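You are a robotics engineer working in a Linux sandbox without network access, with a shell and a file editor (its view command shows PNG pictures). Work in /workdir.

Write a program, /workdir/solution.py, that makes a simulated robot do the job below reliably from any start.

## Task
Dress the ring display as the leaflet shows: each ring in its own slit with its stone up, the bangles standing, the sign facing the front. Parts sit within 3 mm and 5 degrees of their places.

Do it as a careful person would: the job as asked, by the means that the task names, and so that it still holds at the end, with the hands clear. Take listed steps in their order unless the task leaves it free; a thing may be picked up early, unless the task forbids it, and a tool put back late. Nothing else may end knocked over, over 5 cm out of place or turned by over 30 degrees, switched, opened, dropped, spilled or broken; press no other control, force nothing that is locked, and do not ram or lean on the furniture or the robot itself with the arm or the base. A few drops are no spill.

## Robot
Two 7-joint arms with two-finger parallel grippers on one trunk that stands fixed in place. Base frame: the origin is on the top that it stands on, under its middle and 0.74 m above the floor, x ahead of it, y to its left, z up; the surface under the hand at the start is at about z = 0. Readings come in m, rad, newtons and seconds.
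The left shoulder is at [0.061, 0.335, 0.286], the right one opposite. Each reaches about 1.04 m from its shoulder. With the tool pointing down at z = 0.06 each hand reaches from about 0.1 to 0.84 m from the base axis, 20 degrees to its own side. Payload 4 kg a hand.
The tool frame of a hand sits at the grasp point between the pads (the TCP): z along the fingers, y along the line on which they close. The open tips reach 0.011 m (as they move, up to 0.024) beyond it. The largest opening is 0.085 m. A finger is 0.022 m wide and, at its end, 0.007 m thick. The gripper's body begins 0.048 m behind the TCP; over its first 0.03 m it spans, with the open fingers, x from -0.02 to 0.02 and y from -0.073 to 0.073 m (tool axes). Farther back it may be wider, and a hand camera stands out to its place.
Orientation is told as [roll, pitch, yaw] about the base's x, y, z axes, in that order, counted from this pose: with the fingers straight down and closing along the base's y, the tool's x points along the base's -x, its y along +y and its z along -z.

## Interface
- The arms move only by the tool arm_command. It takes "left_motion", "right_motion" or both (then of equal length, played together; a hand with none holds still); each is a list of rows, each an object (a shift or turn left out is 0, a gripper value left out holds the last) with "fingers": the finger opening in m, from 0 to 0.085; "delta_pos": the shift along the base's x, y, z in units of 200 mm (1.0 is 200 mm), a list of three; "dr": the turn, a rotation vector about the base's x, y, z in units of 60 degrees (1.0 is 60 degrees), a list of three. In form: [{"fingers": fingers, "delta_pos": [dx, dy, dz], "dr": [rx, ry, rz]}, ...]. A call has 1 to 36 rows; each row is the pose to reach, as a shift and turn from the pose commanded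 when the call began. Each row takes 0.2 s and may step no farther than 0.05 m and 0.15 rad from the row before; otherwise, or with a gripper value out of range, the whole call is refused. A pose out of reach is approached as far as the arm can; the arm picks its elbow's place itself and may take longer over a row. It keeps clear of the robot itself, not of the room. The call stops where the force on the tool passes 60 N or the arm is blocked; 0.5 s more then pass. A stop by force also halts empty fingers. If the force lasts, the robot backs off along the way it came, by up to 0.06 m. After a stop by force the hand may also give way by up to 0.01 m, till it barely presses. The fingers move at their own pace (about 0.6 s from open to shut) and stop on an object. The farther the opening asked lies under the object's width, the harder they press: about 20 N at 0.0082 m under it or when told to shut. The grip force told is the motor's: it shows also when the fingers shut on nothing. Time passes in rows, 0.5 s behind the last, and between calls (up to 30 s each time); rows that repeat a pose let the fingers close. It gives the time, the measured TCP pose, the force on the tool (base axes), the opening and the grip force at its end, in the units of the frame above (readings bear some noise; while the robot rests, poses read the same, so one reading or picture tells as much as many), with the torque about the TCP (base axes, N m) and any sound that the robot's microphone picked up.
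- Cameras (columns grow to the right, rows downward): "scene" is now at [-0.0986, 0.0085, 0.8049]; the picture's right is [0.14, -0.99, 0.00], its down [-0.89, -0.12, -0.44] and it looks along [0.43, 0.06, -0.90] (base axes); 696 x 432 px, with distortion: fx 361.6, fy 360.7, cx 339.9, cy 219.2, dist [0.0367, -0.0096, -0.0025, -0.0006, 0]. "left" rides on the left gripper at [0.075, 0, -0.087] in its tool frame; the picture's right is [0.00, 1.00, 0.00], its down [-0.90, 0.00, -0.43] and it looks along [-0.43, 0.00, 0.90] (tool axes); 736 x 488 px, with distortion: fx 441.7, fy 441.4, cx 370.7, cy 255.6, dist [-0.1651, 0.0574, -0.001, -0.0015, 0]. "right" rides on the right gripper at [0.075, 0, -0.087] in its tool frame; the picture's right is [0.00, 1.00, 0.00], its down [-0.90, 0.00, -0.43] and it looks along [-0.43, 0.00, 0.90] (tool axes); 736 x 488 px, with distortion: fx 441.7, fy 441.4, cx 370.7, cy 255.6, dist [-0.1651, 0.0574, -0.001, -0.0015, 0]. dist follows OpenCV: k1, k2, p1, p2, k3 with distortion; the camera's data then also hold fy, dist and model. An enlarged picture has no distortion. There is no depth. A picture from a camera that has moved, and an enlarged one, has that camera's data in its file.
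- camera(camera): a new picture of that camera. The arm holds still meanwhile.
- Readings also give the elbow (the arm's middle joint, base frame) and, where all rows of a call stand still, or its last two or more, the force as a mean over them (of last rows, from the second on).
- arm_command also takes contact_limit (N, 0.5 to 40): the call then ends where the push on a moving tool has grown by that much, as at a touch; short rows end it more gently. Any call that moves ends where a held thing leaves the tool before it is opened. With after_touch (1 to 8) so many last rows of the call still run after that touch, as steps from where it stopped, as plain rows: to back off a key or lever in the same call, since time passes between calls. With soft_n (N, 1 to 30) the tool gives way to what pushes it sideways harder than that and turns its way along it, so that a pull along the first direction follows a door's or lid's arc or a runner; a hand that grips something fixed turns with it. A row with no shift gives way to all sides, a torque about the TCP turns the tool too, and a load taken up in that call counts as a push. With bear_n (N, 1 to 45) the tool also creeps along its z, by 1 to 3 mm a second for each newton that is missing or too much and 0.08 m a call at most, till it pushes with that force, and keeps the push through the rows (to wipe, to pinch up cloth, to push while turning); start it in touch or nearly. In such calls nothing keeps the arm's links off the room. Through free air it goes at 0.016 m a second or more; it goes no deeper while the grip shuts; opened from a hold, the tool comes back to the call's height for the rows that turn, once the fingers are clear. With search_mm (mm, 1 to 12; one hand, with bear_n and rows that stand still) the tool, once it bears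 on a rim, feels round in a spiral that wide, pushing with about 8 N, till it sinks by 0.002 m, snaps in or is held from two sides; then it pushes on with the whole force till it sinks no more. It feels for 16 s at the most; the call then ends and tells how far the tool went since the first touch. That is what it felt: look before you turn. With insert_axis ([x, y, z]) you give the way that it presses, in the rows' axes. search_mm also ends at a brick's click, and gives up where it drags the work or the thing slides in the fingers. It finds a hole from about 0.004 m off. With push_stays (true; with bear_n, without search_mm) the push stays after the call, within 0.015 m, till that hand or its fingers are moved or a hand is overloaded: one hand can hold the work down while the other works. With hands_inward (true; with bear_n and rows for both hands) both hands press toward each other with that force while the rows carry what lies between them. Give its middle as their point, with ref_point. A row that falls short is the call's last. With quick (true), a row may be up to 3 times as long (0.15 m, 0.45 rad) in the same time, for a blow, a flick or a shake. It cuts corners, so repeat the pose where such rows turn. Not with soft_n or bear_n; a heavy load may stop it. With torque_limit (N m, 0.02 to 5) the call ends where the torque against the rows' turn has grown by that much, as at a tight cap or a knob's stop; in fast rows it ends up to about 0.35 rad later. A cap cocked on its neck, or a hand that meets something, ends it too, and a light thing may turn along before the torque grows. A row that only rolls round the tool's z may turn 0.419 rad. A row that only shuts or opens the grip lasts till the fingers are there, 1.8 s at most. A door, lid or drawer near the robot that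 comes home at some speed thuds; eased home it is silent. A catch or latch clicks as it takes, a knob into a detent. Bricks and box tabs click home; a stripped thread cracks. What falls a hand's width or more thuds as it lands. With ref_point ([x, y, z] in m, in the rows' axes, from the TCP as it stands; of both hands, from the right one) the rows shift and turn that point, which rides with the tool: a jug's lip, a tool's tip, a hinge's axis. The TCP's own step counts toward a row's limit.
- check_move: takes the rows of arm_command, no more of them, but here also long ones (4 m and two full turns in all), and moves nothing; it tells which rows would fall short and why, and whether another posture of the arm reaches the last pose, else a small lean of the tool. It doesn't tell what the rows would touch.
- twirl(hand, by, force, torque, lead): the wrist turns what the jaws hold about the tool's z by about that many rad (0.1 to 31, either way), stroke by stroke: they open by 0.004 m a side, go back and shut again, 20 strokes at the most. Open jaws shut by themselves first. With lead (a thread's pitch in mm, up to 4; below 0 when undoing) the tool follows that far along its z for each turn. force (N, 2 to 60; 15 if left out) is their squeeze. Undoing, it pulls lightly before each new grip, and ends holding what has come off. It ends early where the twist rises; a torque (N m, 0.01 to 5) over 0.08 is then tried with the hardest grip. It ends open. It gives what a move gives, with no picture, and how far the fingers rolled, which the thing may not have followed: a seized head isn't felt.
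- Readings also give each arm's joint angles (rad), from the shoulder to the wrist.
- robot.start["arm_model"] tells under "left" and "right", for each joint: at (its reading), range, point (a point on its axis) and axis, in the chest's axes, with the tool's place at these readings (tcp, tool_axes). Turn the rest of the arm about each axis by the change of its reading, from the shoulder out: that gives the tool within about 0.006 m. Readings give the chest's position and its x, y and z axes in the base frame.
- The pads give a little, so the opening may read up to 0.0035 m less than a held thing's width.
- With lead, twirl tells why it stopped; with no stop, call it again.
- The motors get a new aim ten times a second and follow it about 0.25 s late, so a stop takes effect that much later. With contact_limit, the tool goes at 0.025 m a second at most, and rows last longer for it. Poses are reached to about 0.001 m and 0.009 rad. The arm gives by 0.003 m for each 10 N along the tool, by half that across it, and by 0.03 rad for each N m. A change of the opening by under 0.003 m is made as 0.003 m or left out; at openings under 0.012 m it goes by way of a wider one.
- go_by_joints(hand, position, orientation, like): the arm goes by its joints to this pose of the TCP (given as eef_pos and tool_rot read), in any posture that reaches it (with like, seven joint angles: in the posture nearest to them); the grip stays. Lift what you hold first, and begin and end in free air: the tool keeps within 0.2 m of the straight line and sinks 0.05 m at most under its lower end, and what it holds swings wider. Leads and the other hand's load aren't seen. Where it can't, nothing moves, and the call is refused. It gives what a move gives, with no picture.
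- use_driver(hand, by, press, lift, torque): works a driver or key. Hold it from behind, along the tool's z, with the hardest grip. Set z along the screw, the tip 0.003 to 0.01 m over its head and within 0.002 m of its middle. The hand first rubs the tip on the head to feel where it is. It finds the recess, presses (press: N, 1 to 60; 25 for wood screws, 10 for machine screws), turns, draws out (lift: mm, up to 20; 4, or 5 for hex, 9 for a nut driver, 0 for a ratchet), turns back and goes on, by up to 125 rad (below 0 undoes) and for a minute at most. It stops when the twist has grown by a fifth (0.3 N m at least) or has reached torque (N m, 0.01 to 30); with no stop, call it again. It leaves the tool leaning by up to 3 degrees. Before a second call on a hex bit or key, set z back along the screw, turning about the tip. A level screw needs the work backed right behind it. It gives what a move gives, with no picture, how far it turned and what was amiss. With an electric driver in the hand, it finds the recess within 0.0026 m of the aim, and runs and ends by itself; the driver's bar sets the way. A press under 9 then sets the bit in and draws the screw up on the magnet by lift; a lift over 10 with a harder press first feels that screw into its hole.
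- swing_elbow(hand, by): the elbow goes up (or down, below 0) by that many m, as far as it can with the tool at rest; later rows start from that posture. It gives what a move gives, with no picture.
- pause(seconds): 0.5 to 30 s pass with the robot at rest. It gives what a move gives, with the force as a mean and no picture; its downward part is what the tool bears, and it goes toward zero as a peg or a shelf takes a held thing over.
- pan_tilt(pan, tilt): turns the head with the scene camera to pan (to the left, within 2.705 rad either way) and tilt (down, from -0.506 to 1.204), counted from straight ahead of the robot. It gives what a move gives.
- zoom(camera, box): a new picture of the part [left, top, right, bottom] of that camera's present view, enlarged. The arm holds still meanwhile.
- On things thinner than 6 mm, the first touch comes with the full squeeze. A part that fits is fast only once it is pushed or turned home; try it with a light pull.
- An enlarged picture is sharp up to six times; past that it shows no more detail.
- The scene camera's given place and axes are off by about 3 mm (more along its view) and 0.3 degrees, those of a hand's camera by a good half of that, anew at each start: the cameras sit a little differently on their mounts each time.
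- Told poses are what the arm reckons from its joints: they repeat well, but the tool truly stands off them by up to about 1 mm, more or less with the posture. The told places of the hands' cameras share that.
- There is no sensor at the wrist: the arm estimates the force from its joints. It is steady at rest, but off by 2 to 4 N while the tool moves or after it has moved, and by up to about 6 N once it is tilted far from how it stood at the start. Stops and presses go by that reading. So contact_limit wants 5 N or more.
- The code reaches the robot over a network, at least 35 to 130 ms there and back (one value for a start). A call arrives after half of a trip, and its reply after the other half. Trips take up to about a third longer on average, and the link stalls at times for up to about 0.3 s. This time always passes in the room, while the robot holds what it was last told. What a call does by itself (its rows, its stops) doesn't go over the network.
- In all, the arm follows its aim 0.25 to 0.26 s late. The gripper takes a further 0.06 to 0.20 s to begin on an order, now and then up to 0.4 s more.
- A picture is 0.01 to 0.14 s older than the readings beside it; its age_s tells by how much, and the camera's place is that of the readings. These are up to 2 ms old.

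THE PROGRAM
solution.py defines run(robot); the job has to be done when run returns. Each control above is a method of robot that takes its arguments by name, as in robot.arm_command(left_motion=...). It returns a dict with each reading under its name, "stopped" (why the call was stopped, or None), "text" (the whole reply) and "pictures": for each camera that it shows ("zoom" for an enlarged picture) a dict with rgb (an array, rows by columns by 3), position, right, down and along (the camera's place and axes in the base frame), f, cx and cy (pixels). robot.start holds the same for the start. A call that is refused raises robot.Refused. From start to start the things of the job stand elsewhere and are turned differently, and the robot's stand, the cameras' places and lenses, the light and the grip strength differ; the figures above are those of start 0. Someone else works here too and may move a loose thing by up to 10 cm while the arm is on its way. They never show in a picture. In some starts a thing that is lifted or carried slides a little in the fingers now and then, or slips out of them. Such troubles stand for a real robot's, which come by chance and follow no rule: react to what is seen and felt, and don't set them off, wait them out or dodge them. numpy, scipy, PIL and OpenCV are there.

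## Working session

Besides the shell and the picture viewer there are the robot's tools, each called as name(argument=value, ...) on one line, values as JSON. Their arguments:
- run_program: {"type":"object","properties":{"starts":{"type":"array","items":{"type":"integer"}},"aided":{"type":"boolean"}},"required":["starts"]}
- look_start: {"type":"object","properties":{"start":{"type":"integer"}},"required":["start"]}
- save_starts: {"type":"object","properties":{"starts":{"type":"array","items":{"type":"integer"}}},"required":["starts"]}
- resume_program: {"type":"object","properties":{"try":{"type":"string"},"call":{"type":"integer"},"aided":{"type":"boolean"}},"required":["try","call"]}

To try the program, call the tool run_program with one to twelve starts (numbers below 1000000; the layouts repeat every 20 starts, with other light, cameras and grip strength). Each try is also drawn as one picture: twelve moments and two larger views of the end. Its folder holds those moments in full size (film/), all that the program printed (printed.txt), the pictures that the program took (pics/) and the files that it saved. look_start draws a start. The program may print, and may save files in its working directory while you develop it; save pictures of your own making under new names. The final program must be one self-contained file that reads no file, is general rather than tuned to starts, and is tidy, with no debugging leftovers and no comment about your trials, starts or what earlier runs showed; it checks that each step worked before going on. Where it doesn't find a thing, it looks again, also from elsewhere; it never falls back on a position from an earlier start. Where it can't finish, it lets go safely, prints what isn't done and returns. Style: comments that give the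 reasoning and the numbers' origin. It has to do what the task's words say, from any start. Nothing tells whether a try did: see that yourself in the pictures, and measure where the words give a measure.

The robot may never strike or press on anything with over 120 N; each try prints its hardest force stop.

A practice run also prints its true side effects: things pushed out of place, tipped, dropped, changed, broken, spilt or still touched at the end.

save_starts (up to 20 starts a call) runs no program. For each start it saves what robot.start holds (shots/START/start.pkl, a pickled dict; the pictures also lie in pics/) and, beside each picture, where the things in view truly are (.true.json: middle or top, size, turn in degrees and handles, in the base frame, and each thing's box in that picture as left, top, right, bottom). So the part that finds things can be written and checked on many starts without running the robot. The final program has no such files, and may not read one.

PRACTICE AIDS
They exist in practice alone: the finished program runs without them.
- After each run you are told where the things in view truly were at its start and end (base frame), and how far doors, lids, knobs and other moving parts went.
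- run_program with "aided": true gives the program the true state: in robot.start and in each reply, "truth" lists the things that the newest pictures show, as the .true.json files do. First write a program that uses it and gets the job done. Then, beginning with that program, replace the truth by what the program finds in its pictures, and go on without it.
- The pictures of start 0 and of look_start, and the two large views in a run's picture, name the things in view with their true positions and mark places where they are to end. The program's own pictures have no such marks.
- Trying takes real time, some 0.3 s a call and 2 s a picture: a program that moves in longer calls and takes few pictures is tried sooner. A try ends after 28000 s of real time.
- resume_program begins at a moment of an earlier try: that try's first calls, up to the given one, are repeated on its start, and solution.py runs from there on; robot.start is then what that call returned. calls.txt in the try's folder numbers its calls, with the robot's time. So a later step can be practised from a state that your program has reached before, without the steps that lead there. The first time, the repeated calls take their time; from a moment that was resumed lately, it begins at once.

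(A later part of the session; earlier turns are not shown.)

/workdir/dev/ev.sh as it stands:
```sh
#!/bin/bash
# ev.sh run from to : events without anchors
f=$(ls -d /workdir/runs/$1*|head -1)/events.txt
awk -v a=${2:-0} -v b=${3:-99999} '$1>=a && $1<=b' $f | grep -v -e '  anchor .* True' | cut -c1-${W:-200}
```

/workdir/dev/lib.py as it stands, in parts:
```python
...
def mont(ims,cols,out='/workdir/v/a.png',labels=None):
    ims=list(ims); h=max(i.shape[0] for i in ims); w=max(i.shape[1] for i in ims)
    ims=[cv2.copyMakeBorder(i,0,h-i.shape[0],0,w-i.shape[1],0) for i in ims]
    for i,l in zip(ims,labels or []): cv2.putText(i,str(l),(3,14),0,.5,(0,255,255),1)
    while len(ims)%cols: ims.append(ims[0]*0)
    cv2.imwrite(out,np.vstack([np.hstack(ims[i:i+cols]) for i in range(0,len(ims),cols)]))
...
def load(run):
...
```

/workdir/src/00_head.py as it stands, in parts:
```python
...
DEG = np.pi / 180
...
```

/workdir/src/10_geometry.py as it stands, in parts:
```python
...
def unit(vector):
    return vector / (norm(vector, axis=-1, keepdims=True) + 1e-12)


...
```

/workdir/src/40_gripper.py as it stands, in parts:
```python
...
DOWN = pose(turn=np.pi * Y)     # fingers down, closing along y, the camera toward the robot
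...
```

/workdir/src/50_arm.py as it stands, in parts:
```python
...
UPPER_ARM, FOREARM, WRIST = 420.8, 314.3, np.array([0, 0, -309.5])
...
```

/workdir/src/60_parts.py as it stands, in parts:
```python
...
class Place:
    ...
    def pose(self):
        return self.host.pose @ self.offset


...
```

View /workdir/runs/023_start22/film.png

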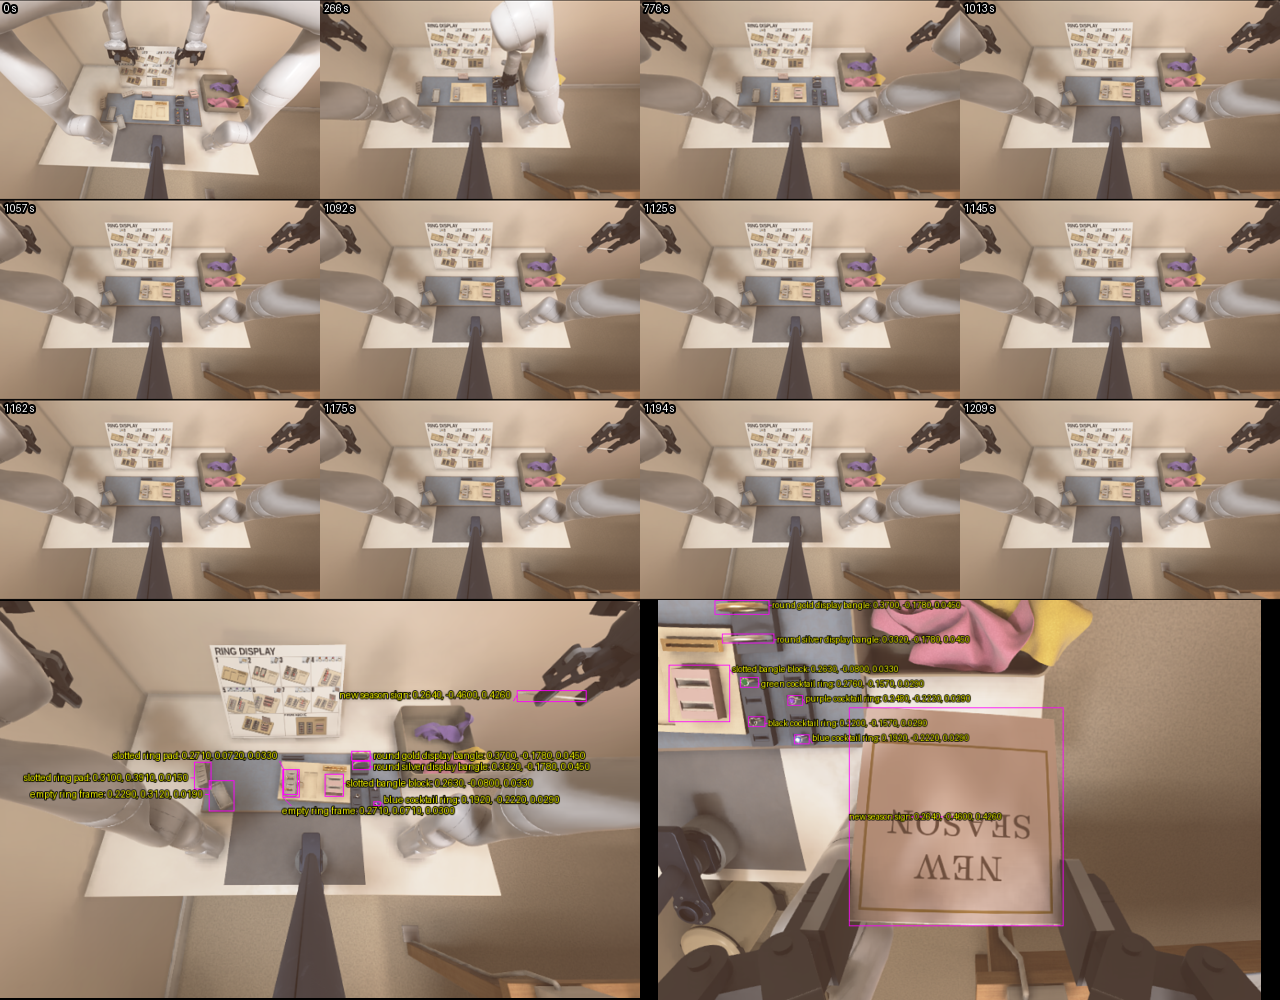

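```bash
cd /workdir; W=230 dev/ev.sh 023_start22 560 760 | grep -v -e '  host' | head -40; grep -A22 Traceback runs/023_start0/events.txt | tail -12; cat dev/lib.py
```

```text
 565  743.5 SEARCHED 220 -270 lost ['silver bangle']
 570  750.1 SEARCHED 400 90 lost ['silver bangle']
 575  756.0 SEARCHED 220 90 lost ['silver bangle']
 582  766.0   anchor right False q0.43 c0.07 s0.01 bias [ 0.6  5.3 -1. ]
 582  766.0 SEARCHED 400 -450 lost ['silver bangle']
 587  772.0   anchor right False q0.55 c0.06 s0.01 bias [ 0.6  5.3 -1. ]
 587  772.0 SEARCHED 220 -450 lost ['silver bangle']
 594  781.2 SEARCHED 400 270 lost ['silver bangle']
 601  793.7 SEARCHED 220 270 lost ['silver bangle']
 608  805.9   anchor left False q0.68 c0.05 s0.02 bias [-0.6  5.9 -0.3]
 608  805.9 SEARCHED 400 450 lost ['silver bangle']
 613  812.1   anchor left False q0.77 c0.05 s0.02 bias [-0.6  5.9 -0.3]
 613  812.1 SEARCHED 220 450 lost ['silver bangle']
 613  812.1 TROUBLE the silver bangle is not to be found
 613  812.1 TAKE sign (382.5 95.4 46.5|-0.6 6.2 -0.4) left w3 c0.0 tool (387.2 95.9 90.1|6.2 0.6 89.6) -> (319.6 -12.3 106.4|0.0 0.0 90.1) 
 618  821.9   lose sign q0.66 c0.40 v0.06 / q0.48 c0.40 v0.02
 618  821.9 TROUBLE the sign is not where it was
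 630  828.9   lose gold bangle q0.70 c0.82 v0.57 / q0.19 c0.89 v0.47
 630  828.9 SURVEY (267.4 55.6 24.1|0.0 0.0 0.1) gold bangle None; silver bangle None; sign (382.7 95.4 46.6|-0.6 7.1 -0.5)
 630  828.9 TAKE sign (382.7 95.4 46.6|-0.6 7.1 -0.5) right w3 c0.0 tool (388.1 95.8 90.1|-7.1 -0.6 -90.4) -> (319.6 -12.3 106.4|0.0 0.0 -89.9) 
 635  843.8   lose sign q0.64 c0.41 v0.08 / q0.49 c0.40 v0.08
 635  843.8 TROUBLE the sign is not where it was
 647  849.7 SURVEY (267.4 55.6 24.1|0.0 0.0 0.1) gold bangle None; silver bangle None; sign (382.8 95.4 46.7|-0.4 6.8 -0.2)
 647  849.7 TAKE sign (382.8 95.4 46.7|-0.4 6.8 -0.2) right w3 c0.0 tool (388.0 95.6 90.3|-6.8 -0.4 -90.2) -> (319.6 -12.3 106.4|0.0 0.0 -89.9) 
 652  863.4   lose sign q0.65 c0.41 v0.08 / q0.49 c0.40 v0.08
 652  863.4 TROUBLE the sign is not where it was
 664  869.5 SURVEY (267.4 55.6 24.1|0.0 0.0 0.1) gold bangle None; silver bangle None; sign (395.0 97.5 23.2|126.7 80.6 132.4)
 664  869.5 TAKE sign (395.0 97.5 23.2|126.7 80.6 132.4) left w70 c0.0 tool (390.1 96.9 35.6|-0.0 -0.0 -174.3) -> (360.0 -57.5 204.6|-0.4 47.8 89.4) HANDOVER (360.0 -102.5 229.4|-47.6 5.6 -174.9)
 667  886.3 TROUBLE the left arm stopped short: out of reach
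 667  886.3 TAKE sign (395.0 97.5 23.2|126.7 80.6 132.4) right w70 c0.0 tool (390.1 96.9 35.6|-0.0 -0.0 -174.3) -> (360.0 57.5 204.6|-0.4 47.8 -90.6) HANDOVER (360.0 102.5 229.4|47.6 -5.6 -174.9)
 669  889.7 TROUBLE the left arm stopped short: out of reach
 669  889.7 TAKE sign (395.0 97.5 23.2|126.7 80.6 132.4) right w70 c0.0 tool (390.1 96.9 35.6|-0.0 -0.0 -174.3) -> (360.0 57.5 204.6|-0.4 47.8 -90.6) HANDOVER (360.0 102.5 229.4|47.6 -5.6 -174.9)
 674  896.4 TROUBLE the right arm stopped short: out of reach
 674  896.4 TAKE sign (395.0 97.5 23.2|126.7 80.6 132.4) right w70 c0.0 tool (390.1 96.9 35.6|0.0 0.0 5.7) -> (360.0 -12.5 94.6|0.4 -47.8 89.4) HANDOVER (360.0 32.5 119.4|47.6 -5.6 -174.9)
 677  903.5 TROUBLE the right arm stopped short: out of reach
 677  903.5 TAKE frame (242.1 281.2 17.7|-0.7 -0.0 0.2) right w45 c0.0 tool (242.1 281.5 38.9|0.7 0.0 -179.8) -> (253.4 71.6 49.7|0.0 -0.0 -179.9) 
 682  913.7   anchor right False q0.71 c0.06 s0.02 bias [-0.2  5.8 -0.1]
 682  913.7   lose frame q0.12 c0.64 v0.17 / q0.10 c0.71 v0.29
 682  913.7 TROUBLE the frame is not where it was
 694  921.0   lose pink ring q0.42 c0.70 v0.84 / q0.45 c0.64 v0.76
    self.work()
    ~~~~~~~~~^^
  File "solution.py", line 1750, in work
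    self.step(part)
    ~~~~~~~~~^^^^^^
  File "solution.py", line 1808, in g
    try: r = f(self, *a, **k)
             ~^^^^^^^^^^^^^^^
  File "solution.py", line 1808, in g
    try: r = f(self, *a, **k)
             ~^^^^^^^^^^^^^^^
  File "solution.py", line 1737, in step
import glob,pickle,time,sys,json,types
import numpy as np
SRC=''.join(open(f).read() for f in sorted(glob.glob('/workdir/src/[0-9]*.py')))
exec(compile(SRC,'src','exec'),globals())
np.set_printoptions(precision=2,suppress=True,linewidth=180)
def draw(view,items,s=2,crop=None,blur=1,others=(),size=None):
    im=view.rgb[...,::-1].copy(); im[view.usable==0]=im[view.usable==0]//2+np.uint8([40,0,0])
    allu=[]
    marks=[]
    for shape,T in items:
        sg=Sighting(view,shape,T[None],others); sup=sg.measure(T[None],blur)[0][0]
        P,_=shape.outline(apply(inv(T),view.eye[None])[None]); u=view.project(apply(T,P[0])); allu.append(u)
        marks+=[(a,b) for a,b,c in zip(u,sup,sg.seen[0]) if c]
    x0=y0=0
    if crop:
        u=np.vstack(allu); c=(u.min(0)+u.max(0))/2; h=max((u.max(0)-u.min(0)).max()/2+crop,10); x0,y0=c-h; s=(size or 480)/(2*h)
        im=cv2.warpAffine(im,np.array([[s,0,(.5-x0)*s-.5],[0,s,(.5-y0)*s-.5]]),(size or 480,)*2,flags=cv2.INTER_CUBIC)
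    else: im=cv2.resize(im,None,fx=s,fy=s,interpolation=cv2.INTER_CUBIC)
    for a,b in marks:
        cv2.circle(im,tuple(int(x) for x in ((a-(x0,y0)+.5)*s-.5)*16),20,(0,int(255*min(1,b*1.5)),int(255*min(1,2*(1-b)))),-1,16,4)
    return im
def mont(ims,cols,out='/workdir/v/a.png',labels=None):
    ims=list(ims); h=max(i.shape[0] for i in ims); w=max(i.shape[1] for i in ims)
    ims=[cv2.copyMakeBorder(i,0,h-i.shape[0],0,w-i.shape[1],0) for i in ims]
    for i,l in zip(ims,labels or []): cv2.putText(i,str(l),(3,14),0,.5,(0,255,255),1)
    while len(ims)%cols: ims.append(ims[0]*0)
    cv2.imwrite(out,np.vstack([np.hstack(ims[i:i+cols]) for i in range(0,len(ims),cols)]))
def show(T): return np.r_[T[:3,3],rotvec(T)/DEG]
def load(run):
    f=open(glob.glob(f'/workdir/runs/{run}/log.pkl*')[0],'rb'); L=pickle.load(f)
    if isinstance(L,tuple):
        L=[L]
        try:
            while 1: L.append(pickle.load(f))
        except Exception: pass
    for n,k,r in L[1:]:
        if isinstance(r,dict):
            for p in r['pictures'].values(): p['rgb']=cv2.imdecode(p['rgb'],1)
    return L
def hand_views(L,fingers=False):
    rb=types.SimpleNamespace(start=L[0][2]); A={k:Arm(rb,k) for k in ('left','right')}; out=[]; N={}; done=set()
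    for k,a in A.items():
        n=a.mount.copy(); n[:3,3]=(75,0,-87.4); N[k]=(n,(a.pose@a.mount-a.pose@n)[:3,3])
    for i,(n,k,r) in enumerate(L):
        if n in('arm_command','pause') and isinstance(r,dict):
            for a in A.values(): a.read(r)
        if n=='camera' and k['camera']!='scene':
            a=A[k['camera']]; p=r['pictures'][a.side]
            if L[i-1][0]!='pause': a.pose=nudged(told_camera(p),-N[a.side][1])@inv(N[a.side][0])
            if a.side not in done and a.gap>80 and a.calibrate(p): done.add(a.side)
            v=a.view(p,fingers); v.tool=a.pose; v.gap=a.gap; v.i=i; v.truth=r.get('truth'); v.side=a.side; out.append(v)
    return out
def old_views(run='004_start0',fingers=False):
    C=np.load('/workdir/dev/cam4.npy'); C=pose(C[:3]*1000,C[3:]); out=[]
    for p in pickle.load(open(f'/workdir/runs/{run}/log.pkl','rb')):
        v=View.of(p,nudged(told_camera(p),(1.33,-.3,-.05))@C); T=pose(p['tcp']*1000); T[:3,:3]=p['R']; v.tool=T; v.gap=p['gap']*1000; v.truth=p.get('truth')
        if not fingers:
            for b in finger_boxes(v.gap): v.blank(apply(T,corners(b)),2)
        out.append(v)
    return out
SH={24:(0,-100,0),25:(0,0,0),29:(-50,-100,0),31:(0,50,0),34:(0,0,0),38:(0,0,0)}
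def mosaic(s,grain=.7):
    L=load(f'010_start{s}'); Zs=[r['pictures']['zoom'] for n,k,r in L if n=='zoom']
    return overhead([View.of(z) for z in Zs[1:]],(50,-650,550,520),20,grain),View.of(Zs[0]),View.of([r['pictures']['scene'] for n,k,r in L if n=='camera'][0] if 0 else [r['pictures']['scene'] for n,k,r in L if n=='camera' and k['camera']=='scene'][0])
Ob=lambda shape,T:types.SimpleNamespace(shape=shape,pose=T)
def plane(view,T,lo,hi,s,grid):
    a,b=np.meshgrid(np.arange(lo[0],hi[0],s),np.arange(hi[1],lo[1],-s))
    u=view.project(apply(T,np.stack([a,b,0*a],-1).reshape(-1,3))).reshape(a.shape+(2,)).astype(np.float32)
    im=cv2.remap(view.rgb,u,None,cv2.INTER_CUBIC)[...,::-1].copy()
    for x in np.arange(np.ceil(lo[0]/grid)*grid,hi[0],grid): c=int(round((x-lo[0])/s)); im[::6,min(c,im.shape[1]-1)]=(0,255,0); cv2.putText(im,'%.0f'%x,(c,10),0,.35,(0,0,255))
    for x in np.arange(np.ceil(lo[1]/grid)*grid,hi[1],grid): c=int(round((hi[1]-x)/s)); im[min(c,im.shape[0]-1),::6]=(0,255,0); cv2.putText(im,'%.0f'%x,(0,c),0,.35,(0,0,255))
    return im
def tune(make,p0,groups,blurs=(3,1.8,1,1),sig=3.,others=None):
    """groups: [views, pose, shift slack, turn slack]; joint GN over params and poses; make(p,g)->Shape"""
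    names=list(p0); p=np.array([p0[k] for k in names],float); G=[list(g) for g in groups]; T0=[g[1].copy() for g in G]; n=len(p)
    for blur in blurs:
        for it in range(4):
            N=n+6*len(G); H=np.zeros((N,N)); b=np.zeros(N); H[:n,:n]+=np.eye(n)/sig**2; q=[]
            for gi,g in enumerate(G):
                mk=lambda p:make(types.SimpleNamespace(**dict(zip(names,p))),g); sh=mk(p); alt=[mk(p+1e-4*np.eye(n)[j]) for j in range(n)]; T=g[1]
                ix=np.r_[np.arange(n),n+6*gi+np.arange(6)]; sl=np.r_[np.broadcast_to(g[2],3),np.broadcast_to(g[3],3)]
                d=inv(T0[gi])@T; H[ix[n:],ix[n:]]+=1/sl**2; b[ix[n:]]-=np.r_[d[:3,3],rotvec(d)]/sl**2
                for v in g[0]:
                    sg=Sighting(v,sh,T[None],others(g) if others else ()); s,w,J=[x[0] for x in sg.measure(T[None],blur)]; e=apply(inv(T),v.eye[None])[None]; P=sh.outline(e)[0][0]
                    Jp=np.stack([((a.outline(e)[0][0]-P)/1e-4*J[:,:3]).sum(1) if len(a.points)==len(P) else 0*s for a in alt],1); J=np.hstack([Jp,J]); W=s*4/blur**2
                    H[np.ix_(ix,ix)]+=J.T@(J*W[:,None]); b[ix]+=J.T@(W*w); q.append(s.sum()/max(sg.seen.sum(),1))
            st=np.linalg.solve(H,b); p+=st[:n]
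            for gi,g in enumerate(G): g[1]=g[1]@pose(st[n+6*gi:][:3],st[n+6*gi:][3:6])
    sd=np.sqrt(np.diag(inv(H)))
    print(' '.join('%s=%.2f(%.2f)'%(k,x,e) for k,x,e in zip(names,p,sd)),'| q %.2f'%np.mean(q))
    return types.SimpleNamespace(**dict(zip(names,p))),[g[1] for g in G]
```

```bash
cd /workdir/dev; cat > t35.py <<'E'
from lib import *
def loadq(run):
    f=open(glob.glob(f'/workdir/runs/{run}/log.pkl*')[0],'rb'); L=[]
    try:
        while 1:
            n,k,r=pickle.load(f)
            if isinstance(r,dict): r.pop('pictures',None)
            L.append((n,k,r))
    except Exception: pass
    return L
if __name__=='__main__':
  for run in sys.argv[1:]:
    L=loadq(run); print(run); last={}
    for i,(n,k,r) in enumerate(L):
        if n=='arm_command' and isinstance(r,dict):
            s='left' if 'left_motion' in k else 'right'
            p=np.array(r[s+'_eef_pos'])*1000; e=np.array(r[s+'_elbow'])*1000
            if (p[2]>400 or r['stopped'] and 'asked' not in r['stopped']) and i<500:
                if s in last and norm(last[s]-p)<5 and r['stopped']: continue
                last[s]=p
                print(i,s[0],p.round(),(np.array(r[s+'_tool_rot'])/DEG).round(),'elb',e.round(),np.array(r[s+'_joint angles']).round(1),(r['stopped'] or '')[:60][17:])
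E
python t35.py 023_start0 023_start21
```

```text
023_start0
2 l [239. 455. 451.] [   0.    0. -180.] elb [-25. 295. 697.] [-0.5 -0.2  0.1  1.6  0.   1.8  0.6] 
4 r [ 240. -455.  450.] [ -0.   0. 180.] elb [  64. -205.  688.] [-1.7 -0.3 -0.7  1.6 -0.2  1.8  1. ] 
16 l [240. 455. 451.] [   0.    0. -180.] elb [-25. 295. 697.] [-0.5 -0.2  0.1  1.6  0.   1.8  0.6] 
23 l [235. 455. 449.] [  0.  -0. 180.] elb [-33. 304. 695.] [-0.3 -0.2  0.2  1.6  0.   1.8  0.5] 
24 r [ 240. -455.  450.] [  0.   0. 180.] elb [  64. -205.  688.] [-1.7 -0.3 -0.7  1.6 -0.2  1.8  1. ] 
131 r [ 235. -456.  450.] [   0.    0. -180.] elb [ -53. -350.  691.] [ 0.1 -0.3  0.5  1.6  0.1  1.8  0.4] 
132 l [235. 454. 450.] [  0.  -0. 180.] elb [-33. 304. 695.] [-0.3 -0.2  0.2  1.6  0.   1.8  0.5] 
221 l [290.  86. 119.] [-0.  1.  2.] elb [390. 362. 545.] [-0.1  0.9 -1.5  2.1  1.   1.2  1.2]  (left hand): the held thing left the tool;
223 l [235. 454. 450.] [   0.   -0. -180.] elb [-56. 504. 651.] [-2.1  0.5 -2.3  1.6  0.4  1.9 -0.2] 
234 l [235. 454. 450.] [   0.   -0. -180.] elb [-55. 505. 651.] [-2.1  0.5 -2.3  1.6  0.4  1.9 -0.1] 
245 l [235. 454. 450.] [   0.    0. -180.] elb [-47. 530. 640.] [-2.   0.6 -2.3  1.6  0.4  1.9 -0.2] 
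256 l [236. 454. 450.] [  0.   0. 180.] elb [-47. 530. 641.] [-2.   0.6 -2.3  1.6  0.4  1.9 -0.2] 
282 l [236. 453. 450.] [   0.    0. -180.] elb [-48. 523. 644.] [-2.   0.6 -2.3  1.6  0.4  1.9 -0.2] 
283 r [ 236. -456.  450.] [   0.    0. -180.] elb [ -53. -350.  691.] [ 0.1 -0.3  0.5  1.6  0.1  1.8  0.4] 
289 r [ 235. -456.  450.] [ -0.   0. 180.] elb [ -52. -348.  691.] [ 0.1 -0.3  0.5  1.6  0.1  1.8  0.4] 
290 l [236. 453. 450.] [   0.    0. -180.] elb [-48. 524. 644.] [-2.   0.6 -2.3  1.6  0.4  1.9 -0.2] 
301 l [269. 335. 405.] [ -0.   0. 165.] elb [116. 590. 612.] [-1.3  0.7 -2.3  1.7  0.5  1.9 -0.7]  (left hand): the arm was blocked; the comm
303 l [269. 345. 408.] [ -1.   0. 166.] elb [103. 589. 615.] [-1.3  0.7 -2.3  1.7  0.5  1.9 -0.7] (left hand): the arm was blocked; the comma
305 l [268. 356. 414.] [ -1.   0. 168.] elb [ 70. 579. 626.] [-1.5  0.6 -2.3  1.7  0.5  1.9 -0.6] (left hand): the arm was blocked (upper arm
307 l [235. 454. 450.] [   0.    0. -180.] elb [-41. 541. 636.] [-1.9  0.6 -2.3  1.6  0.5  2.  -0.3] 
318 l [235. 454. 450.] [ -0.   0. 180.] elb [-41. 541. 636.] [-1.9  0.6 -2.3  1.6  0.5  2.  -0.3] 
344 l [236. 454. 450.] [ -0.   0. 180.] elb [-46. 530. 641.] [-2.   0.6 -2.3  1.6  0.4  1.9 -0.2] 
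345 r [ 234. -456.  450.] [ -0.   0. 180.] elb [ -52. -347.  691.] [ 0.1 -0.3  0.5  1.6  0.1  1.8  0.4] 
351 r [ 234. -456.  450.] [ -0.   0. 180.] elb [ -51. -342.  692.] [ 0.1 -0.3  0.4  1.6  0.1  1.8  0.4] 
352 l [236. 454. 450.] [ -0.   0. 180.] elb [-45. 530. 641.] [-2.   0.6 -2.3  1.6  0.4  1.9 -0.2] 
363 l [269. 332. 402.] [  0.   0. 165.] elb [117. 590. 612.] [-1.3  0.7 -2.4  1.7  0.5  1.9 -0.8]  (left hand): the arm was blocked; the comm
364 l [270. 333. 403.] [  0.   0. 165.] elb [117. 590. 612.] [-1.3  0.7 -2.3  1.7  0.5  1.9 -0.8] 
495 l [235. 454. 451.] [  0.   0. 180.] elb [-47. 529. 641.] [-2.   0.6 -2.3  1.6  0.4  1.9 -0.2] 
023_start21
2 l [240. 455. 450.] [ -0.   0. 180.] elb [-46. 341. 693.] [ 0.  -0.3  0.4  1.6  0.1  1.8  0.4] 
4 r [ 240. -455.  450.] [ -0.   0. 180.] elb [ -60. -397.  684.] [ 0.5 -0.3  0.7  1.6  0.2  1.8  0.2] 
16 l [240. 455. 450.] [  0.   0. 180.] elb [-46. 341. 693.] [ 0.  -0.3  0.4  1.6  0.1  1.8  0.4] 
23 l [229. 464. 451.] [   0.    0. -180.] elb [-52. 341. 691.] [ 0.  -0.3  0.5  1.6  0.1  1.8  0.4] 
24 r [ 240. -455.  450.] [  -0.    0. -180.] elb [ -60. -397.  684.] [ 0.5 -0.3  0.7  1.6  0.2  1.8  0.2] 
131 r [ 231. -447.  450.] [  0.   0. 180.] elb [ -72. -435.  671.] [ 0.6 -0.4  0.7  1.6  0.3  1.8  0.1] 
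132 l [229. 463. 450.] [  0.   0. 180.] elb [-52. 341. 691.] [ 0.  -0.3  0.5  1.6  0.1  1.8  0.4] 
158 l [229. 462. 450.] [  0.   0. 180.] elb [-38. 310. 695.] [-0.3 -0.2  0.3  1.6  0.1  1.8  0.5] 
159 r [ 231. -447.  450.] [  0.   0. 180.] elb [ -71. -435.  672.] [ 0.6 -0.4  0.7  1.6  0.3  1.8  0.1] 
185 r [ 231. -447.  450.] [ -0.   0. 180.] elb [ -42. -543.  634.] [ 1.1 -0.6  0.7  1.6  0.4  2.  -0.3] 
186 l [230. 462. 450.] [  0.   0. 180.] elb [-37. 310. 695.] [-0.3 -0.2  0.3  1.6  0.1  1.8  0.5] 
230 l [224. 200. 330.] [ -1.  -1. 122.] elb [138. 494. 666.] [-1.   0.5 -2.2  2.   0.4  1.5 -0.3]  (left hand): the arm was blocked (upper ar
232 l [222. 205. 333.] [ -2.  -2. 123.] elb [135. 494. 666.] [-1.1  0.5 -2.3  2.   0.4  1.5 -0.3] (left hand): the arm was blocked (upper arm
236 l [219. 211. 338.] [ -4.  -2. 124.] elb [132. 494. 667.] [-1.1  0.4 -2.3  2.   0.4  1.6 -0.3] (left hand): the arm was blocked (upper arm
345 l [228. 463. 451.] [   0.    0. -180.] elb [-27. 291. 696.] [-0.5 -0.2  0.1  1.6  0.   1.8  0.6] 
356 l [228. 462. 451.] [   0.    0. -180.] elb [-28. 291. 696.] [-0.5 -0.2  0.1  1.6  0.   1.8  0.6] 
362 l [212. 172. 322.] [   3.    1. -180.] elb [135. 494. 666.] [-1.1  0.5 -2.3  2.   0.3  1.4 -1.3]  (left hand): the arm was blocked (upper ar
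364 l [214. 176. 325.] [   3.    1. -180.] elb [135. 494. 666.] [-1.1  0.5 -2.3  2.   0.3  1.4 -1.3] (left hand): the arm was blocked (upper arm
366 l [216. 181. 328.] [  2.   2. 180.] elb [134. 494. 666.] [-1.1  0.5 -2.3  2.   0.4  1.4 -1.3] (left hand): the arm was blocked (upper arm
368 l [218. 185. 330.] [  1.   2. 179.] elb [134. 494. 666.] [-1.1  0.5 -2.3  2.   0.4  1.5 -1.3] (left hand): the arm was blocked (upper arm
402 l [276. 205. 339.] [  3.   3. 149.] elb [ 96. 490. 674.] [-1.3  0.4 -2.1  1.9  0.3  1.4 -0.4]  (left hand): the arm was blocked (upper ar
404 l [274. 207. 342.] [  3.   3. 149.] elb [ 94. 490. 674.] [-1.3  0.4 -2.2  1.9  0.3  1.4 -0.4] (left hand): the arm was blocked (upper arm
406 l [270. 211. 345.] [  2.   3. 149.] elb [ 92. 490. 674.] [-1.3  0.4 -2.2  1.9  0.3  1.4 -0.4] (left hand): the arm was blocked (upper arm
408 l [267. 215. 347.] [  0.   3. 149.] elb [ 90. 490. 674.] [-1.3  0.4 -2.2  1.9  0.3  1.5 -0.4] (left hand): the arm was blocked (upper arm
410 l [264. 220. 350.] [ -1.   2. 149.] elb [ 88. 490. 674.] [-1.3  0.4 -2.2  1.9  0.3  1.5 -0.5] (left hand): the arm was blocked (upper arm
412 l [260. 225. 353.] [ -2.   2. 150.] elb [ 86. 490. 674.] [-1.3  0.4 -2.3  1.9  0.3  1.5 -0.5] (left hand): the arm was blocked (upper arm
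419 l [262. 212. 344.] [  4.   2. 150.] elb [ 63. 479. 680.] [-1.4  0.4 -2.2  1.9  0.2  1.4 -0.3]  (left hand): the arm was blocked; the comm
421 l [260. 224. 349.] [  3.   2. 151.] elb [ 60. 488. 676.] [-1.5  0.4 -2.3  1.9  0.3  1.4 -0.3] (left hand): the arm was blocked (upper arm
423 l [258. 230. 352.] [  2.   2. 151.] elb [ 58. 488. 676.] [-1.5  0.4 -2.3  1.9  0.3  1.5 -0.4] (left hand): the arm was blocked; the comma
425 l [255. 236. 355.] [  1.   1. 152.] elb [ 56. 489. 676.] [-1.5  0.4 -2.3  1.9  0.3  1.5 -0.4] (left hand): the arm was blocked (upper arm
427 l [255. 245. 358.] [ -1.   1. 152.] elb [ 55. 489. 676.] [-1.5  0.4 -2.3  1.9  0.3  1.5 -0.4] (left hand): the arm was blocked (upper arm
429 l [252. 249. 360.] [ -2.   0. 153.] elb [ 54. 489. 676.] [-1.5  0.4 -2.4  1.9  0.3  1.6 -0.4] (left hand): the arm was blocked (upper arm
436 l [268. 333. 375.] [ -1.  -1. 158.] elb [ -6. 471. 677.] [-1.9  0.4 -2.3  1.8  0.3  1.6 -0.1]  (left hand): the arm was blocked; the comm
438 l [258. 376. 401.] [ -1.  -1. 166.] elb [-31. 472. 672.] [-2.   0.4 -2.4  1.8  0.3  1.7 -0.1] (left hand): the arm was blocked (upper arm
440 l [232. 458. 452.] [ -1.  -1. 180.] elb [-61. 484. 659.] [-2.2  0.5 -2.3  1.6  0.4  1.9 -0.1] 
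444 l [229. 462. 450.] [   0.    0. -180.] elb [-69. 472. 661.] [-2.2  0.5 -2.3  1.6  0.4  1.9 -0. ] 
455 l [230. 462. 450.] [   0.    0. -180.] elb [-68. 472. 661.] [-2.2  0.5 -2.3  1.6  0.4  1.9 -0. ] 
461 l [230. 462. 450.] [   0.    0. -180.] elb [-67. 481. 658.] [-2.2  0.5 -2.3  1.6  0.4  1.9 -0. ] 
472 r [ 231. -447.  450.] [  0.   0. 180.] elb [ -43. -539.  636.] [ 1.1 -0.6  0.7  1.6  0.4  2.  -0.3] 
477 r [ 374. -101.   82.] [ -1.  -2. 150.] elb [ 174. -113.  628.] [ 1.1  0.6  0.7  2.  -0.7  0.8 -0.5] (right hand): the held thing left the tool;
```

```bash
cd /workdir/dev; cat > t36.py <<'E'
from t35 import *
L=loadq(sys.argv[1]); am=L[0][2]['arm_model']
if len(sys.argv)<3:
  for s in am: print(s,[(round(j['at'],2),np.round(j['range'],2).tolist()) for j in am[s]['joints']] if 'joints' in am[s] else am[s])
def swiv(s,r):
    sh=np.array([60,330 if s=='left' else -330,286]); T=pose(np.array(r[s+'_eef_pos'])*1000,Rotation.from_euler('xyz',r[s+'_tool_rot']).as_rotvec())@DOWN
    out=unit(T[:3,:3]@WRIST+T[:3,3]-sh); e=np.array(r[s+'_elbow'])*1000-sh; up=unit(Z-out*out[2]); return np.arctan2(e@np.cross(up,out),e@up)/DEG,T
last=None;o=[]
for i,(n,k,r) in enumerate(L[:370]):
    if n=='arm_command' and isinstance(r,dict):
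        s='left' if 'left_motion' in k else 'right'; w,T=swiv(s,r)
        if len(k[s+'_motion'])>8 and 'contact_limit' not in k: o.append('%d %s n%d %s y%.0f sw %.0f ey %.0f q %s'%(i,s[0],len(k[s+'_motion']),T[:3,3].round().astype(int),r[s+'_tool_rot'][2]/DEG,w,r[s+'_elbow'][1]*1000,np.round(r[s+'_joint angles'],1)[[0,2,6]]))
print('\n'.join(o))
E
python t36.py 023_start21
```

```text
left {'at': [0.53302, 0.69377, -0.12601, 0.721, 0.07976, 1.73189, 2.52444], 'range': [[-3.05433, 3.05433], [-2.19911, 2.19911], [-3.05433, 3.05433], [0.03491, 2.53073], [-3.05433, 3.05433], [-2.04204, 2.04204], [-3.05433, 3.05433]], 'point': [[0.06, 0.33, -0.1283], [0.0627, 0.3346, 0.0], [0.1818, 0.2718, 0.1618], [0.294, 0.1983, 0.324], [0.4581, 0.0741, 0.3576], [0.5433, 0.0134, 0.3745], [0.5428, 0.0132, 0.207]], 'axis': [[0.0, 0.0, -1.0], [0.5081, 0.8613, 0.0], [0.5508, -0.3249, 0.7688], [0.5873, 0.8054, -0.0804], [0.8052, -0.5713, 0.1588], [0.5789, 0.8154, -0.0017], [-0.0023, -0.0005, -1.0]], 'slides': [False, False, False, False, False, False, False], 'tcp': [0.5424, 0.0131, 0.065], 'tool_axes': [[-1.0, 0.0002, 0.0023], [0.0002, 1.0, -0.0005], [-0.0023, -0.0005, -1.0]]}
right {'at': [1.90293, -0.6545, 1.29887, 1.7387, 0.62657, 1.5982, 2.49128], 'range': [[-3.05433, 3.05433], [-2.19911, 2.19911], [-3.05433, 3.05433], [0.03491, 2.53073], [-3.05433, 3.05433], [-2.04204, 2.04204], [-3.05433, 3.05433]], 'point': [[0.06, -0.33, -0.1283], [0.0651, -0.3282, 0.0], [0.1129, -0.4472, 0.1669], [0.1514, -0.5643, 0.3376], [0.3142, -0.4342, 0.3473], [0.3984, -0.3701, 0.3503], [0.3984, -0.3698, 0.1828]], 'axis': [[0.0, 0.0, 1.0], [-0.9454, -0.326, 0.0], [-0.1985, 0.5755, -0.7934], [-0.503, 0.6349, 0.5864], [-0.7962, -0.6044, -0.0285], [-0.6047, 0.7965, 0.0003], [-0.0007, -0.0009, 1.0]], 'slides': [False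, False, False, False, False, False, False], 'tcp': [0.3985, -0.3697, 0.0408], 'tool_axes': [[-1.0, 0.0011, -0.0007], [0.0011, 1.0, 0.0009], [0.0007, 0.0009, -1.0]]}
2 l n27 [240 455 450] y180 sw 16 ey 341 q [0.  0.4 0.4]
4 r n27 [ 240 -455  450] y180 sw -29 ey -397 q [0.5 0.7 0.2]
18 l n18 [ 267 -108   99] y180 sw 16 ey 128 q [ 0.9 -0.4 -1.4]
23 l n18 [229 464 451] y-180 sw 18 ey 341 q [0.  0.5 0.4]
26 r n13 [ 267 -108   99] y-180 sw -1 ey -225 q [ 0.8  0.  -0.8]
32 r n28 [148 162  78] y-1 sw -28 ey -62 q [ 1.1 -0.7  1. ]
43 r n28 [254 -21  77] y-180 sw -0 ey -159 q [ 1.  0. -1.]
68 r n9 [255 -88  77] y180 sw -0 ey -196 q [ 0.9  0.  -0.8]
118 r n9 [254 -89  94] y-180 sw -0 ey -211 q [ 0.9  0.1 -0.8]
131 r n13 [ 231 -447  450] y180 sw -39 ey -435 q [0.6 0.7 0.1]
134 l n22 [ 241 -284   99] y-178 sw 24 ey 12 q [ 1.1 -0.4 -1.5]
158 l n15 [229 462 450] y180 sw 10 ey 310 q [-0.3  0.3  0.5]
161 r n9 [ 289 -353   98] y178 sw 22 ey -238 q [0.5 0.8 0.6]
172 r n12 [266 -22 108] y-179 sw 23 ey -95 q [ 1.4  0.7 -0.3]
185 r n14 [ 231 -447  450] y180 sw -66 ey -543 q [ 1.1  0.7 -0.3]
188 l n22 [ 184 -284   99] y-178 sw 32 ey 15 q [ 1.1 -0.6 -1.7]
225 l n28 [ 222 -337  101] y-0 sw 58 ey 26 q [ 0.9 -1.1  1.3]
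230 l n33 [224 200 330] y122 sw 36 ey 494 q [-1.  -2.2 -0.3]
232 l n11 [222 205 333] y123 sw 36 ey 494 q [-1.1 -2.3 -0.3]
234 l n11 [219 206 335] y123 sw 36 ey 494 q [-1.1 -2.3 -0.3]
236 l n11 [219 211 338] y124 sw 35 ey 494 q [-1.1 -2.3 -0.3]
238 l n10 [219 212 341] y124 sw 35 ey 494 q [-1.1 -2.3 -0.3]
241 l n14 [ 215 -288   98] y178 sw -49 ey -56 q [-1.6 -2.2 -0.9]
266 l n28 [ 252 -338   99] y1 sw -25 ey -26 q [-1.7 -2.6  2.2]
277 l n30 [257 -94 108] y179 sw -57 ey -26 q [-1.4 -1.9 -0.4]
291 l n28 [ 268 -288  100] y-1 sw -29 ey -38 q [-1.7 -2.6  2. ]
302 l n34 [245 -88 108] y180 sw -46 ey -3 q [-1.6 -2.1 -0.3]
345 l n24 [228 463 451] y-180 sw 5 ey 291 q [-0.5  0.1  0.6]
358 l n24 [ 184 -340  100] y-177 sw -47 ey -42 q [-1.5 -2.2 -1. ]
362 l n24 [212 172 322] y-180 sw 35 ey 494 q [-1.1 -2.3 -1.3]
364 l n10 [214 176 325] y-180 sw 35 ey 494 q [-1.1 -2.3 -1.3]
366 l n10 [216 181 328] y180 sw 35 ey 494 q [-1.1 -2.3 -1.3]
368 l n10 [218 185 330] y179 sw 35 ey 494 q [-1.1 -2.3 -1.3]
```

```bash
cd /workdir/dev; cat > t37.py <<'E'
from lib import *
for s in range(20):
    r=pickle.load(open(f'/workdir/shots/{s}/start.pkl','rb'))
    tr=[json.load(open(f)) for f in glob.glob(f'/workdir/shots/{s}/pics/*scene*.true.json')]
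    tr=tr[0]['things'] if isinstance(tr[0],dict) else tr[0]
    sg=[t for t in tr if 'sign' in t['name'] or 'deck' in t['name']]
    print(s,*['%s %s e%s'%(np.round(r[k+'_joint angles'],1).tolist(),(np.array(r[k+'_eef_pos'])*1000).round().astype(int),(np.array(r[k+'_elbow'])*1000).round().astype(int)) for k in('left','right')],[(t['name'][-4:],t['centre'][:2]) for t in sg][:1])
E
python t37.py
```

```text
0 [0.2, 0.3, -0.4, 1.4, 0.1, 1.4, 2.5] [440 133 332] e[188 315 686] [-0.6, 0.6, -1.3, 1.5, 0.6, 1.5, 2.4] [ 481 -253  312] e[ 247 -463  639] [('sign', [0.385, 0.04])]
1 [0.6, 0.8, -0.2, 0.7, 0.1, 1.7, 2.4] [544 -23 314] e[306 182 594] [0.3, 0.4, 0.9, 1.4, -0.3, 1.5, -2.5] [ 472 -474  341] e[ 217 -291  674] [('sign', [0.385, -0.06])]
2 [-0.5, 0.6, -0.9, 1.5, 0.5, 1.3, 2.7] [535 311 249] e[262 448 635] [0.1, 0.4, -0.6, 1.6, 0.2, 1.3, 2.4] [ 443 -124  273] e[ 221 -328  675] [('sign', [0.385, 0.09])]
3 [-0.1, 0.3, -0.6, 1.7, 0.2, 1.2, 2.5] [425 174 263] e[188 347 687] [-0.6, 0.6, -1.2, 1.6, 0.6, 1.4, 2.4] [ 480 -255  255] e[ 259 -470  629] [('sign', [0.385, 0.04])]
4 [0.6, 0.8, -0.2, 0.6, 0.1, 1.7, 2.4] [542 -34 329] e[308 168 585] [0.9, 0.4, 1.6, 1.7, -0.4, 1.5, -2.4] [ 410 -420  320] e[ 182 -208  670] [('sign', [0.385, -0.06])]
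5 [0.3, 0.4, -0.3, 1.3, 0.1, 1.5, 2.5] [453  79 333] e[213 281 675] [-0.8, 0.7, -1.5, 1.7, 0.7, 1.4, 2.3] [ 457 -295  258] e[ 252 -532  602] [('sign', [0.385, 0.04])]
6 [0.4, 0.2, -0.3, 1.5, 0.1, 1.4, 2.4] [366  85 336] e[143 300 697] [-0.6, 0.4, -1.3, 1.6, 0.4, 1.5, 2.4] [ 411 -208  342] e[ 178 -417  680] [('sign', [0.385, 0.04])]
7 [0.2, 0.4, -0.5, 1.5, 0.2, 1.2, 2.4] [450  98 260] e[232 302 669] [-0.7, 0.7, -1.5, 1.6, 0.7, 1.5, 2.4] [ 464 -282  286] e[ 247 -509  618] [('sign', [0.385, 0.04])]
8 [-0.1, 0.3, -0.6, 1.7, 0.2, 1.2, 2.6] [421 185 256] e[182 349 688] [-0.2, 0.3, -0.8, 1.5, 0.2, 1.4, 2.5] [ 424 -178  332] e[ 175 -363  689] [('sign', [0.385, 0.09])]
9 [0.6, 0.8, -0.2, 0.7, 0.1, 1.7, 2.5] [543 -20 317] e[305 183 595] [0.3, 0.3, 0.9, 1.6, -0.2, 1.3, -2.6] [ 430 -457  308] e[ 167 -300  692] [('sign', [0.335, -0.06])]
10 [-0.1, 0.3, -0.6, 1.7, 0.2, 1.2, 2.5] [424 176 268] e[184 346 688] [-0.3, 0.6, -0.9, 1.4, 0.5, 1.3, 2.5] [ 535 -228  248] e[ 292 -414  627] [('sign', [0.385, 0.04])]
11 [-0.8, 0.5, -1.2, 1.7, 0.5, 1.3, 2.6] [449 306 266] e[197 477 656] [-0.1, 0.3, -0.8, 1.6, 0.2, 1.3, 2.5] [ 431 -160  305] e[ 194 -355  684] [('sign', [0.385, 0.09])]
12 [0.4, 0.5, -0.3, 1.4, 0.2, 1.3, 2.4] [456  56 269] e[236 263 662] [-0.7, 0.6, -1.2, 1.5, 0.5, 1.4, 2.6] [ 483 -317  298] e[ 217 -481  646] [('sign', [0.385, -0.01])]
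13 [-0.2, 0.4, -0.8, 1.6, 0.3, 1.3, 2.4] [431 160 299] e[201 362 681] [-0.8, 0.6, -1.5, 1.6, 0.6, 1.5, 2.4] [ 452 -301  315] e[ 220 -513  630] [('sign', [0.385, 0.04])]
14 [0.2, 0.4, -0.5, 1.5, 0.2, 1.3, 2.4] [450  95 265] e[232 301 669] [-0.7, 0.7, -1.3, 1.7, 0.7, 1.4, 2.4] [ 470 -273  252] e[ 254 -494  622] [('sign', [0.385, 0.04])]
15 [-0.1, 0.3, -0.6, 1.6, 0.1, 1.3, 2.6] [422 182 311] e[162 342 694] [-0.5, 0.5, -1.1, 1.5, 0.5, 1.4, 2.5] [ 489 -238  291] e[ 246 -433  649] [('sign', [0.385, 0.04])]
16 [0.0, 0.4, -0.7, 1.4, 0.3, 1.4, 2.4] [444 118 315] e[222 336 674] [-0.7, 0.6, -1.4, 1.5, 0.6, 1.5, 2.5] [ 464 -283  328] e[ 223 -485  641] [('sign', [0.385, 0.04])]
17 [-0.0, 0.4, -0.8, 1.4, 0.3, 1.5, 2.4] [440 133 341] e[207 343 680] [-0.8, 0.6, -1.5, 1.6, 0.6, 1.5, 2.4] [ 459 -291  302] e[ 233 -510  625] [('sign', [0.385, 0.04])]
18 [-0.1, 0.4, -0.7, 1.7, 0.2, 1.2, 2.5] [430 162 262] e[201 346 682] [-0.7, 0.5, -1.3, 1.4, 0.5, 1.6, 2.5] [ 469 -276  341] e[ 220 -469  649] [('sign', [0.385, 0.04])]
19 [-0.0, 0.3, -0.6, 1.6, 0.2, 1.3, 2.5] [432 158 291] e[192 343 685] [-0.8, 0.7, -1.5, 1.6, 0.7, 1.5, 2.4] [ 457 -294  292] e[ 236 -518  619] [('sign', [0.385, 0.04])]
```

```bash
cd /workdir/dev; cat > t38.py <<'E'
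from lib import *
def pics(run,calls):
    f=open(glob.glob(f'/workdir/runs/{run}/log.pkl*')[0],'rb'); out={}; i=0
    while i<=max(calls):
        n,k,r=pickle.load(f)
        if i in calls: out[i]=cv2.imdecode(list(r['pictures'].values())[0]['rgb'],1)[...,::-1]
        i+=1
    return [out[c] for c in calls]
if __name__=='__main__':
    ims=[];lab=[]
    for a in sys.argv[1:]:
        run,c=a.split(':'); c=[int(x) for x in c.split(',')]; ims+=pics(run,c); lab+=[f'{run} {x}' for x in c]
    s=1 if len(ims)<=4 else .7
    mont([cv2.resize(np.ascontiguousarray(i),None,fx=s,fy=s,interpolation=cv2.INTER_AREA) for i in ims],2 if len(ims)<=4 else 3,labels=lab)
E
python t38.py 023_start0:493 023_start21:434 023_start22:59,90
```

```text
(no output)
```

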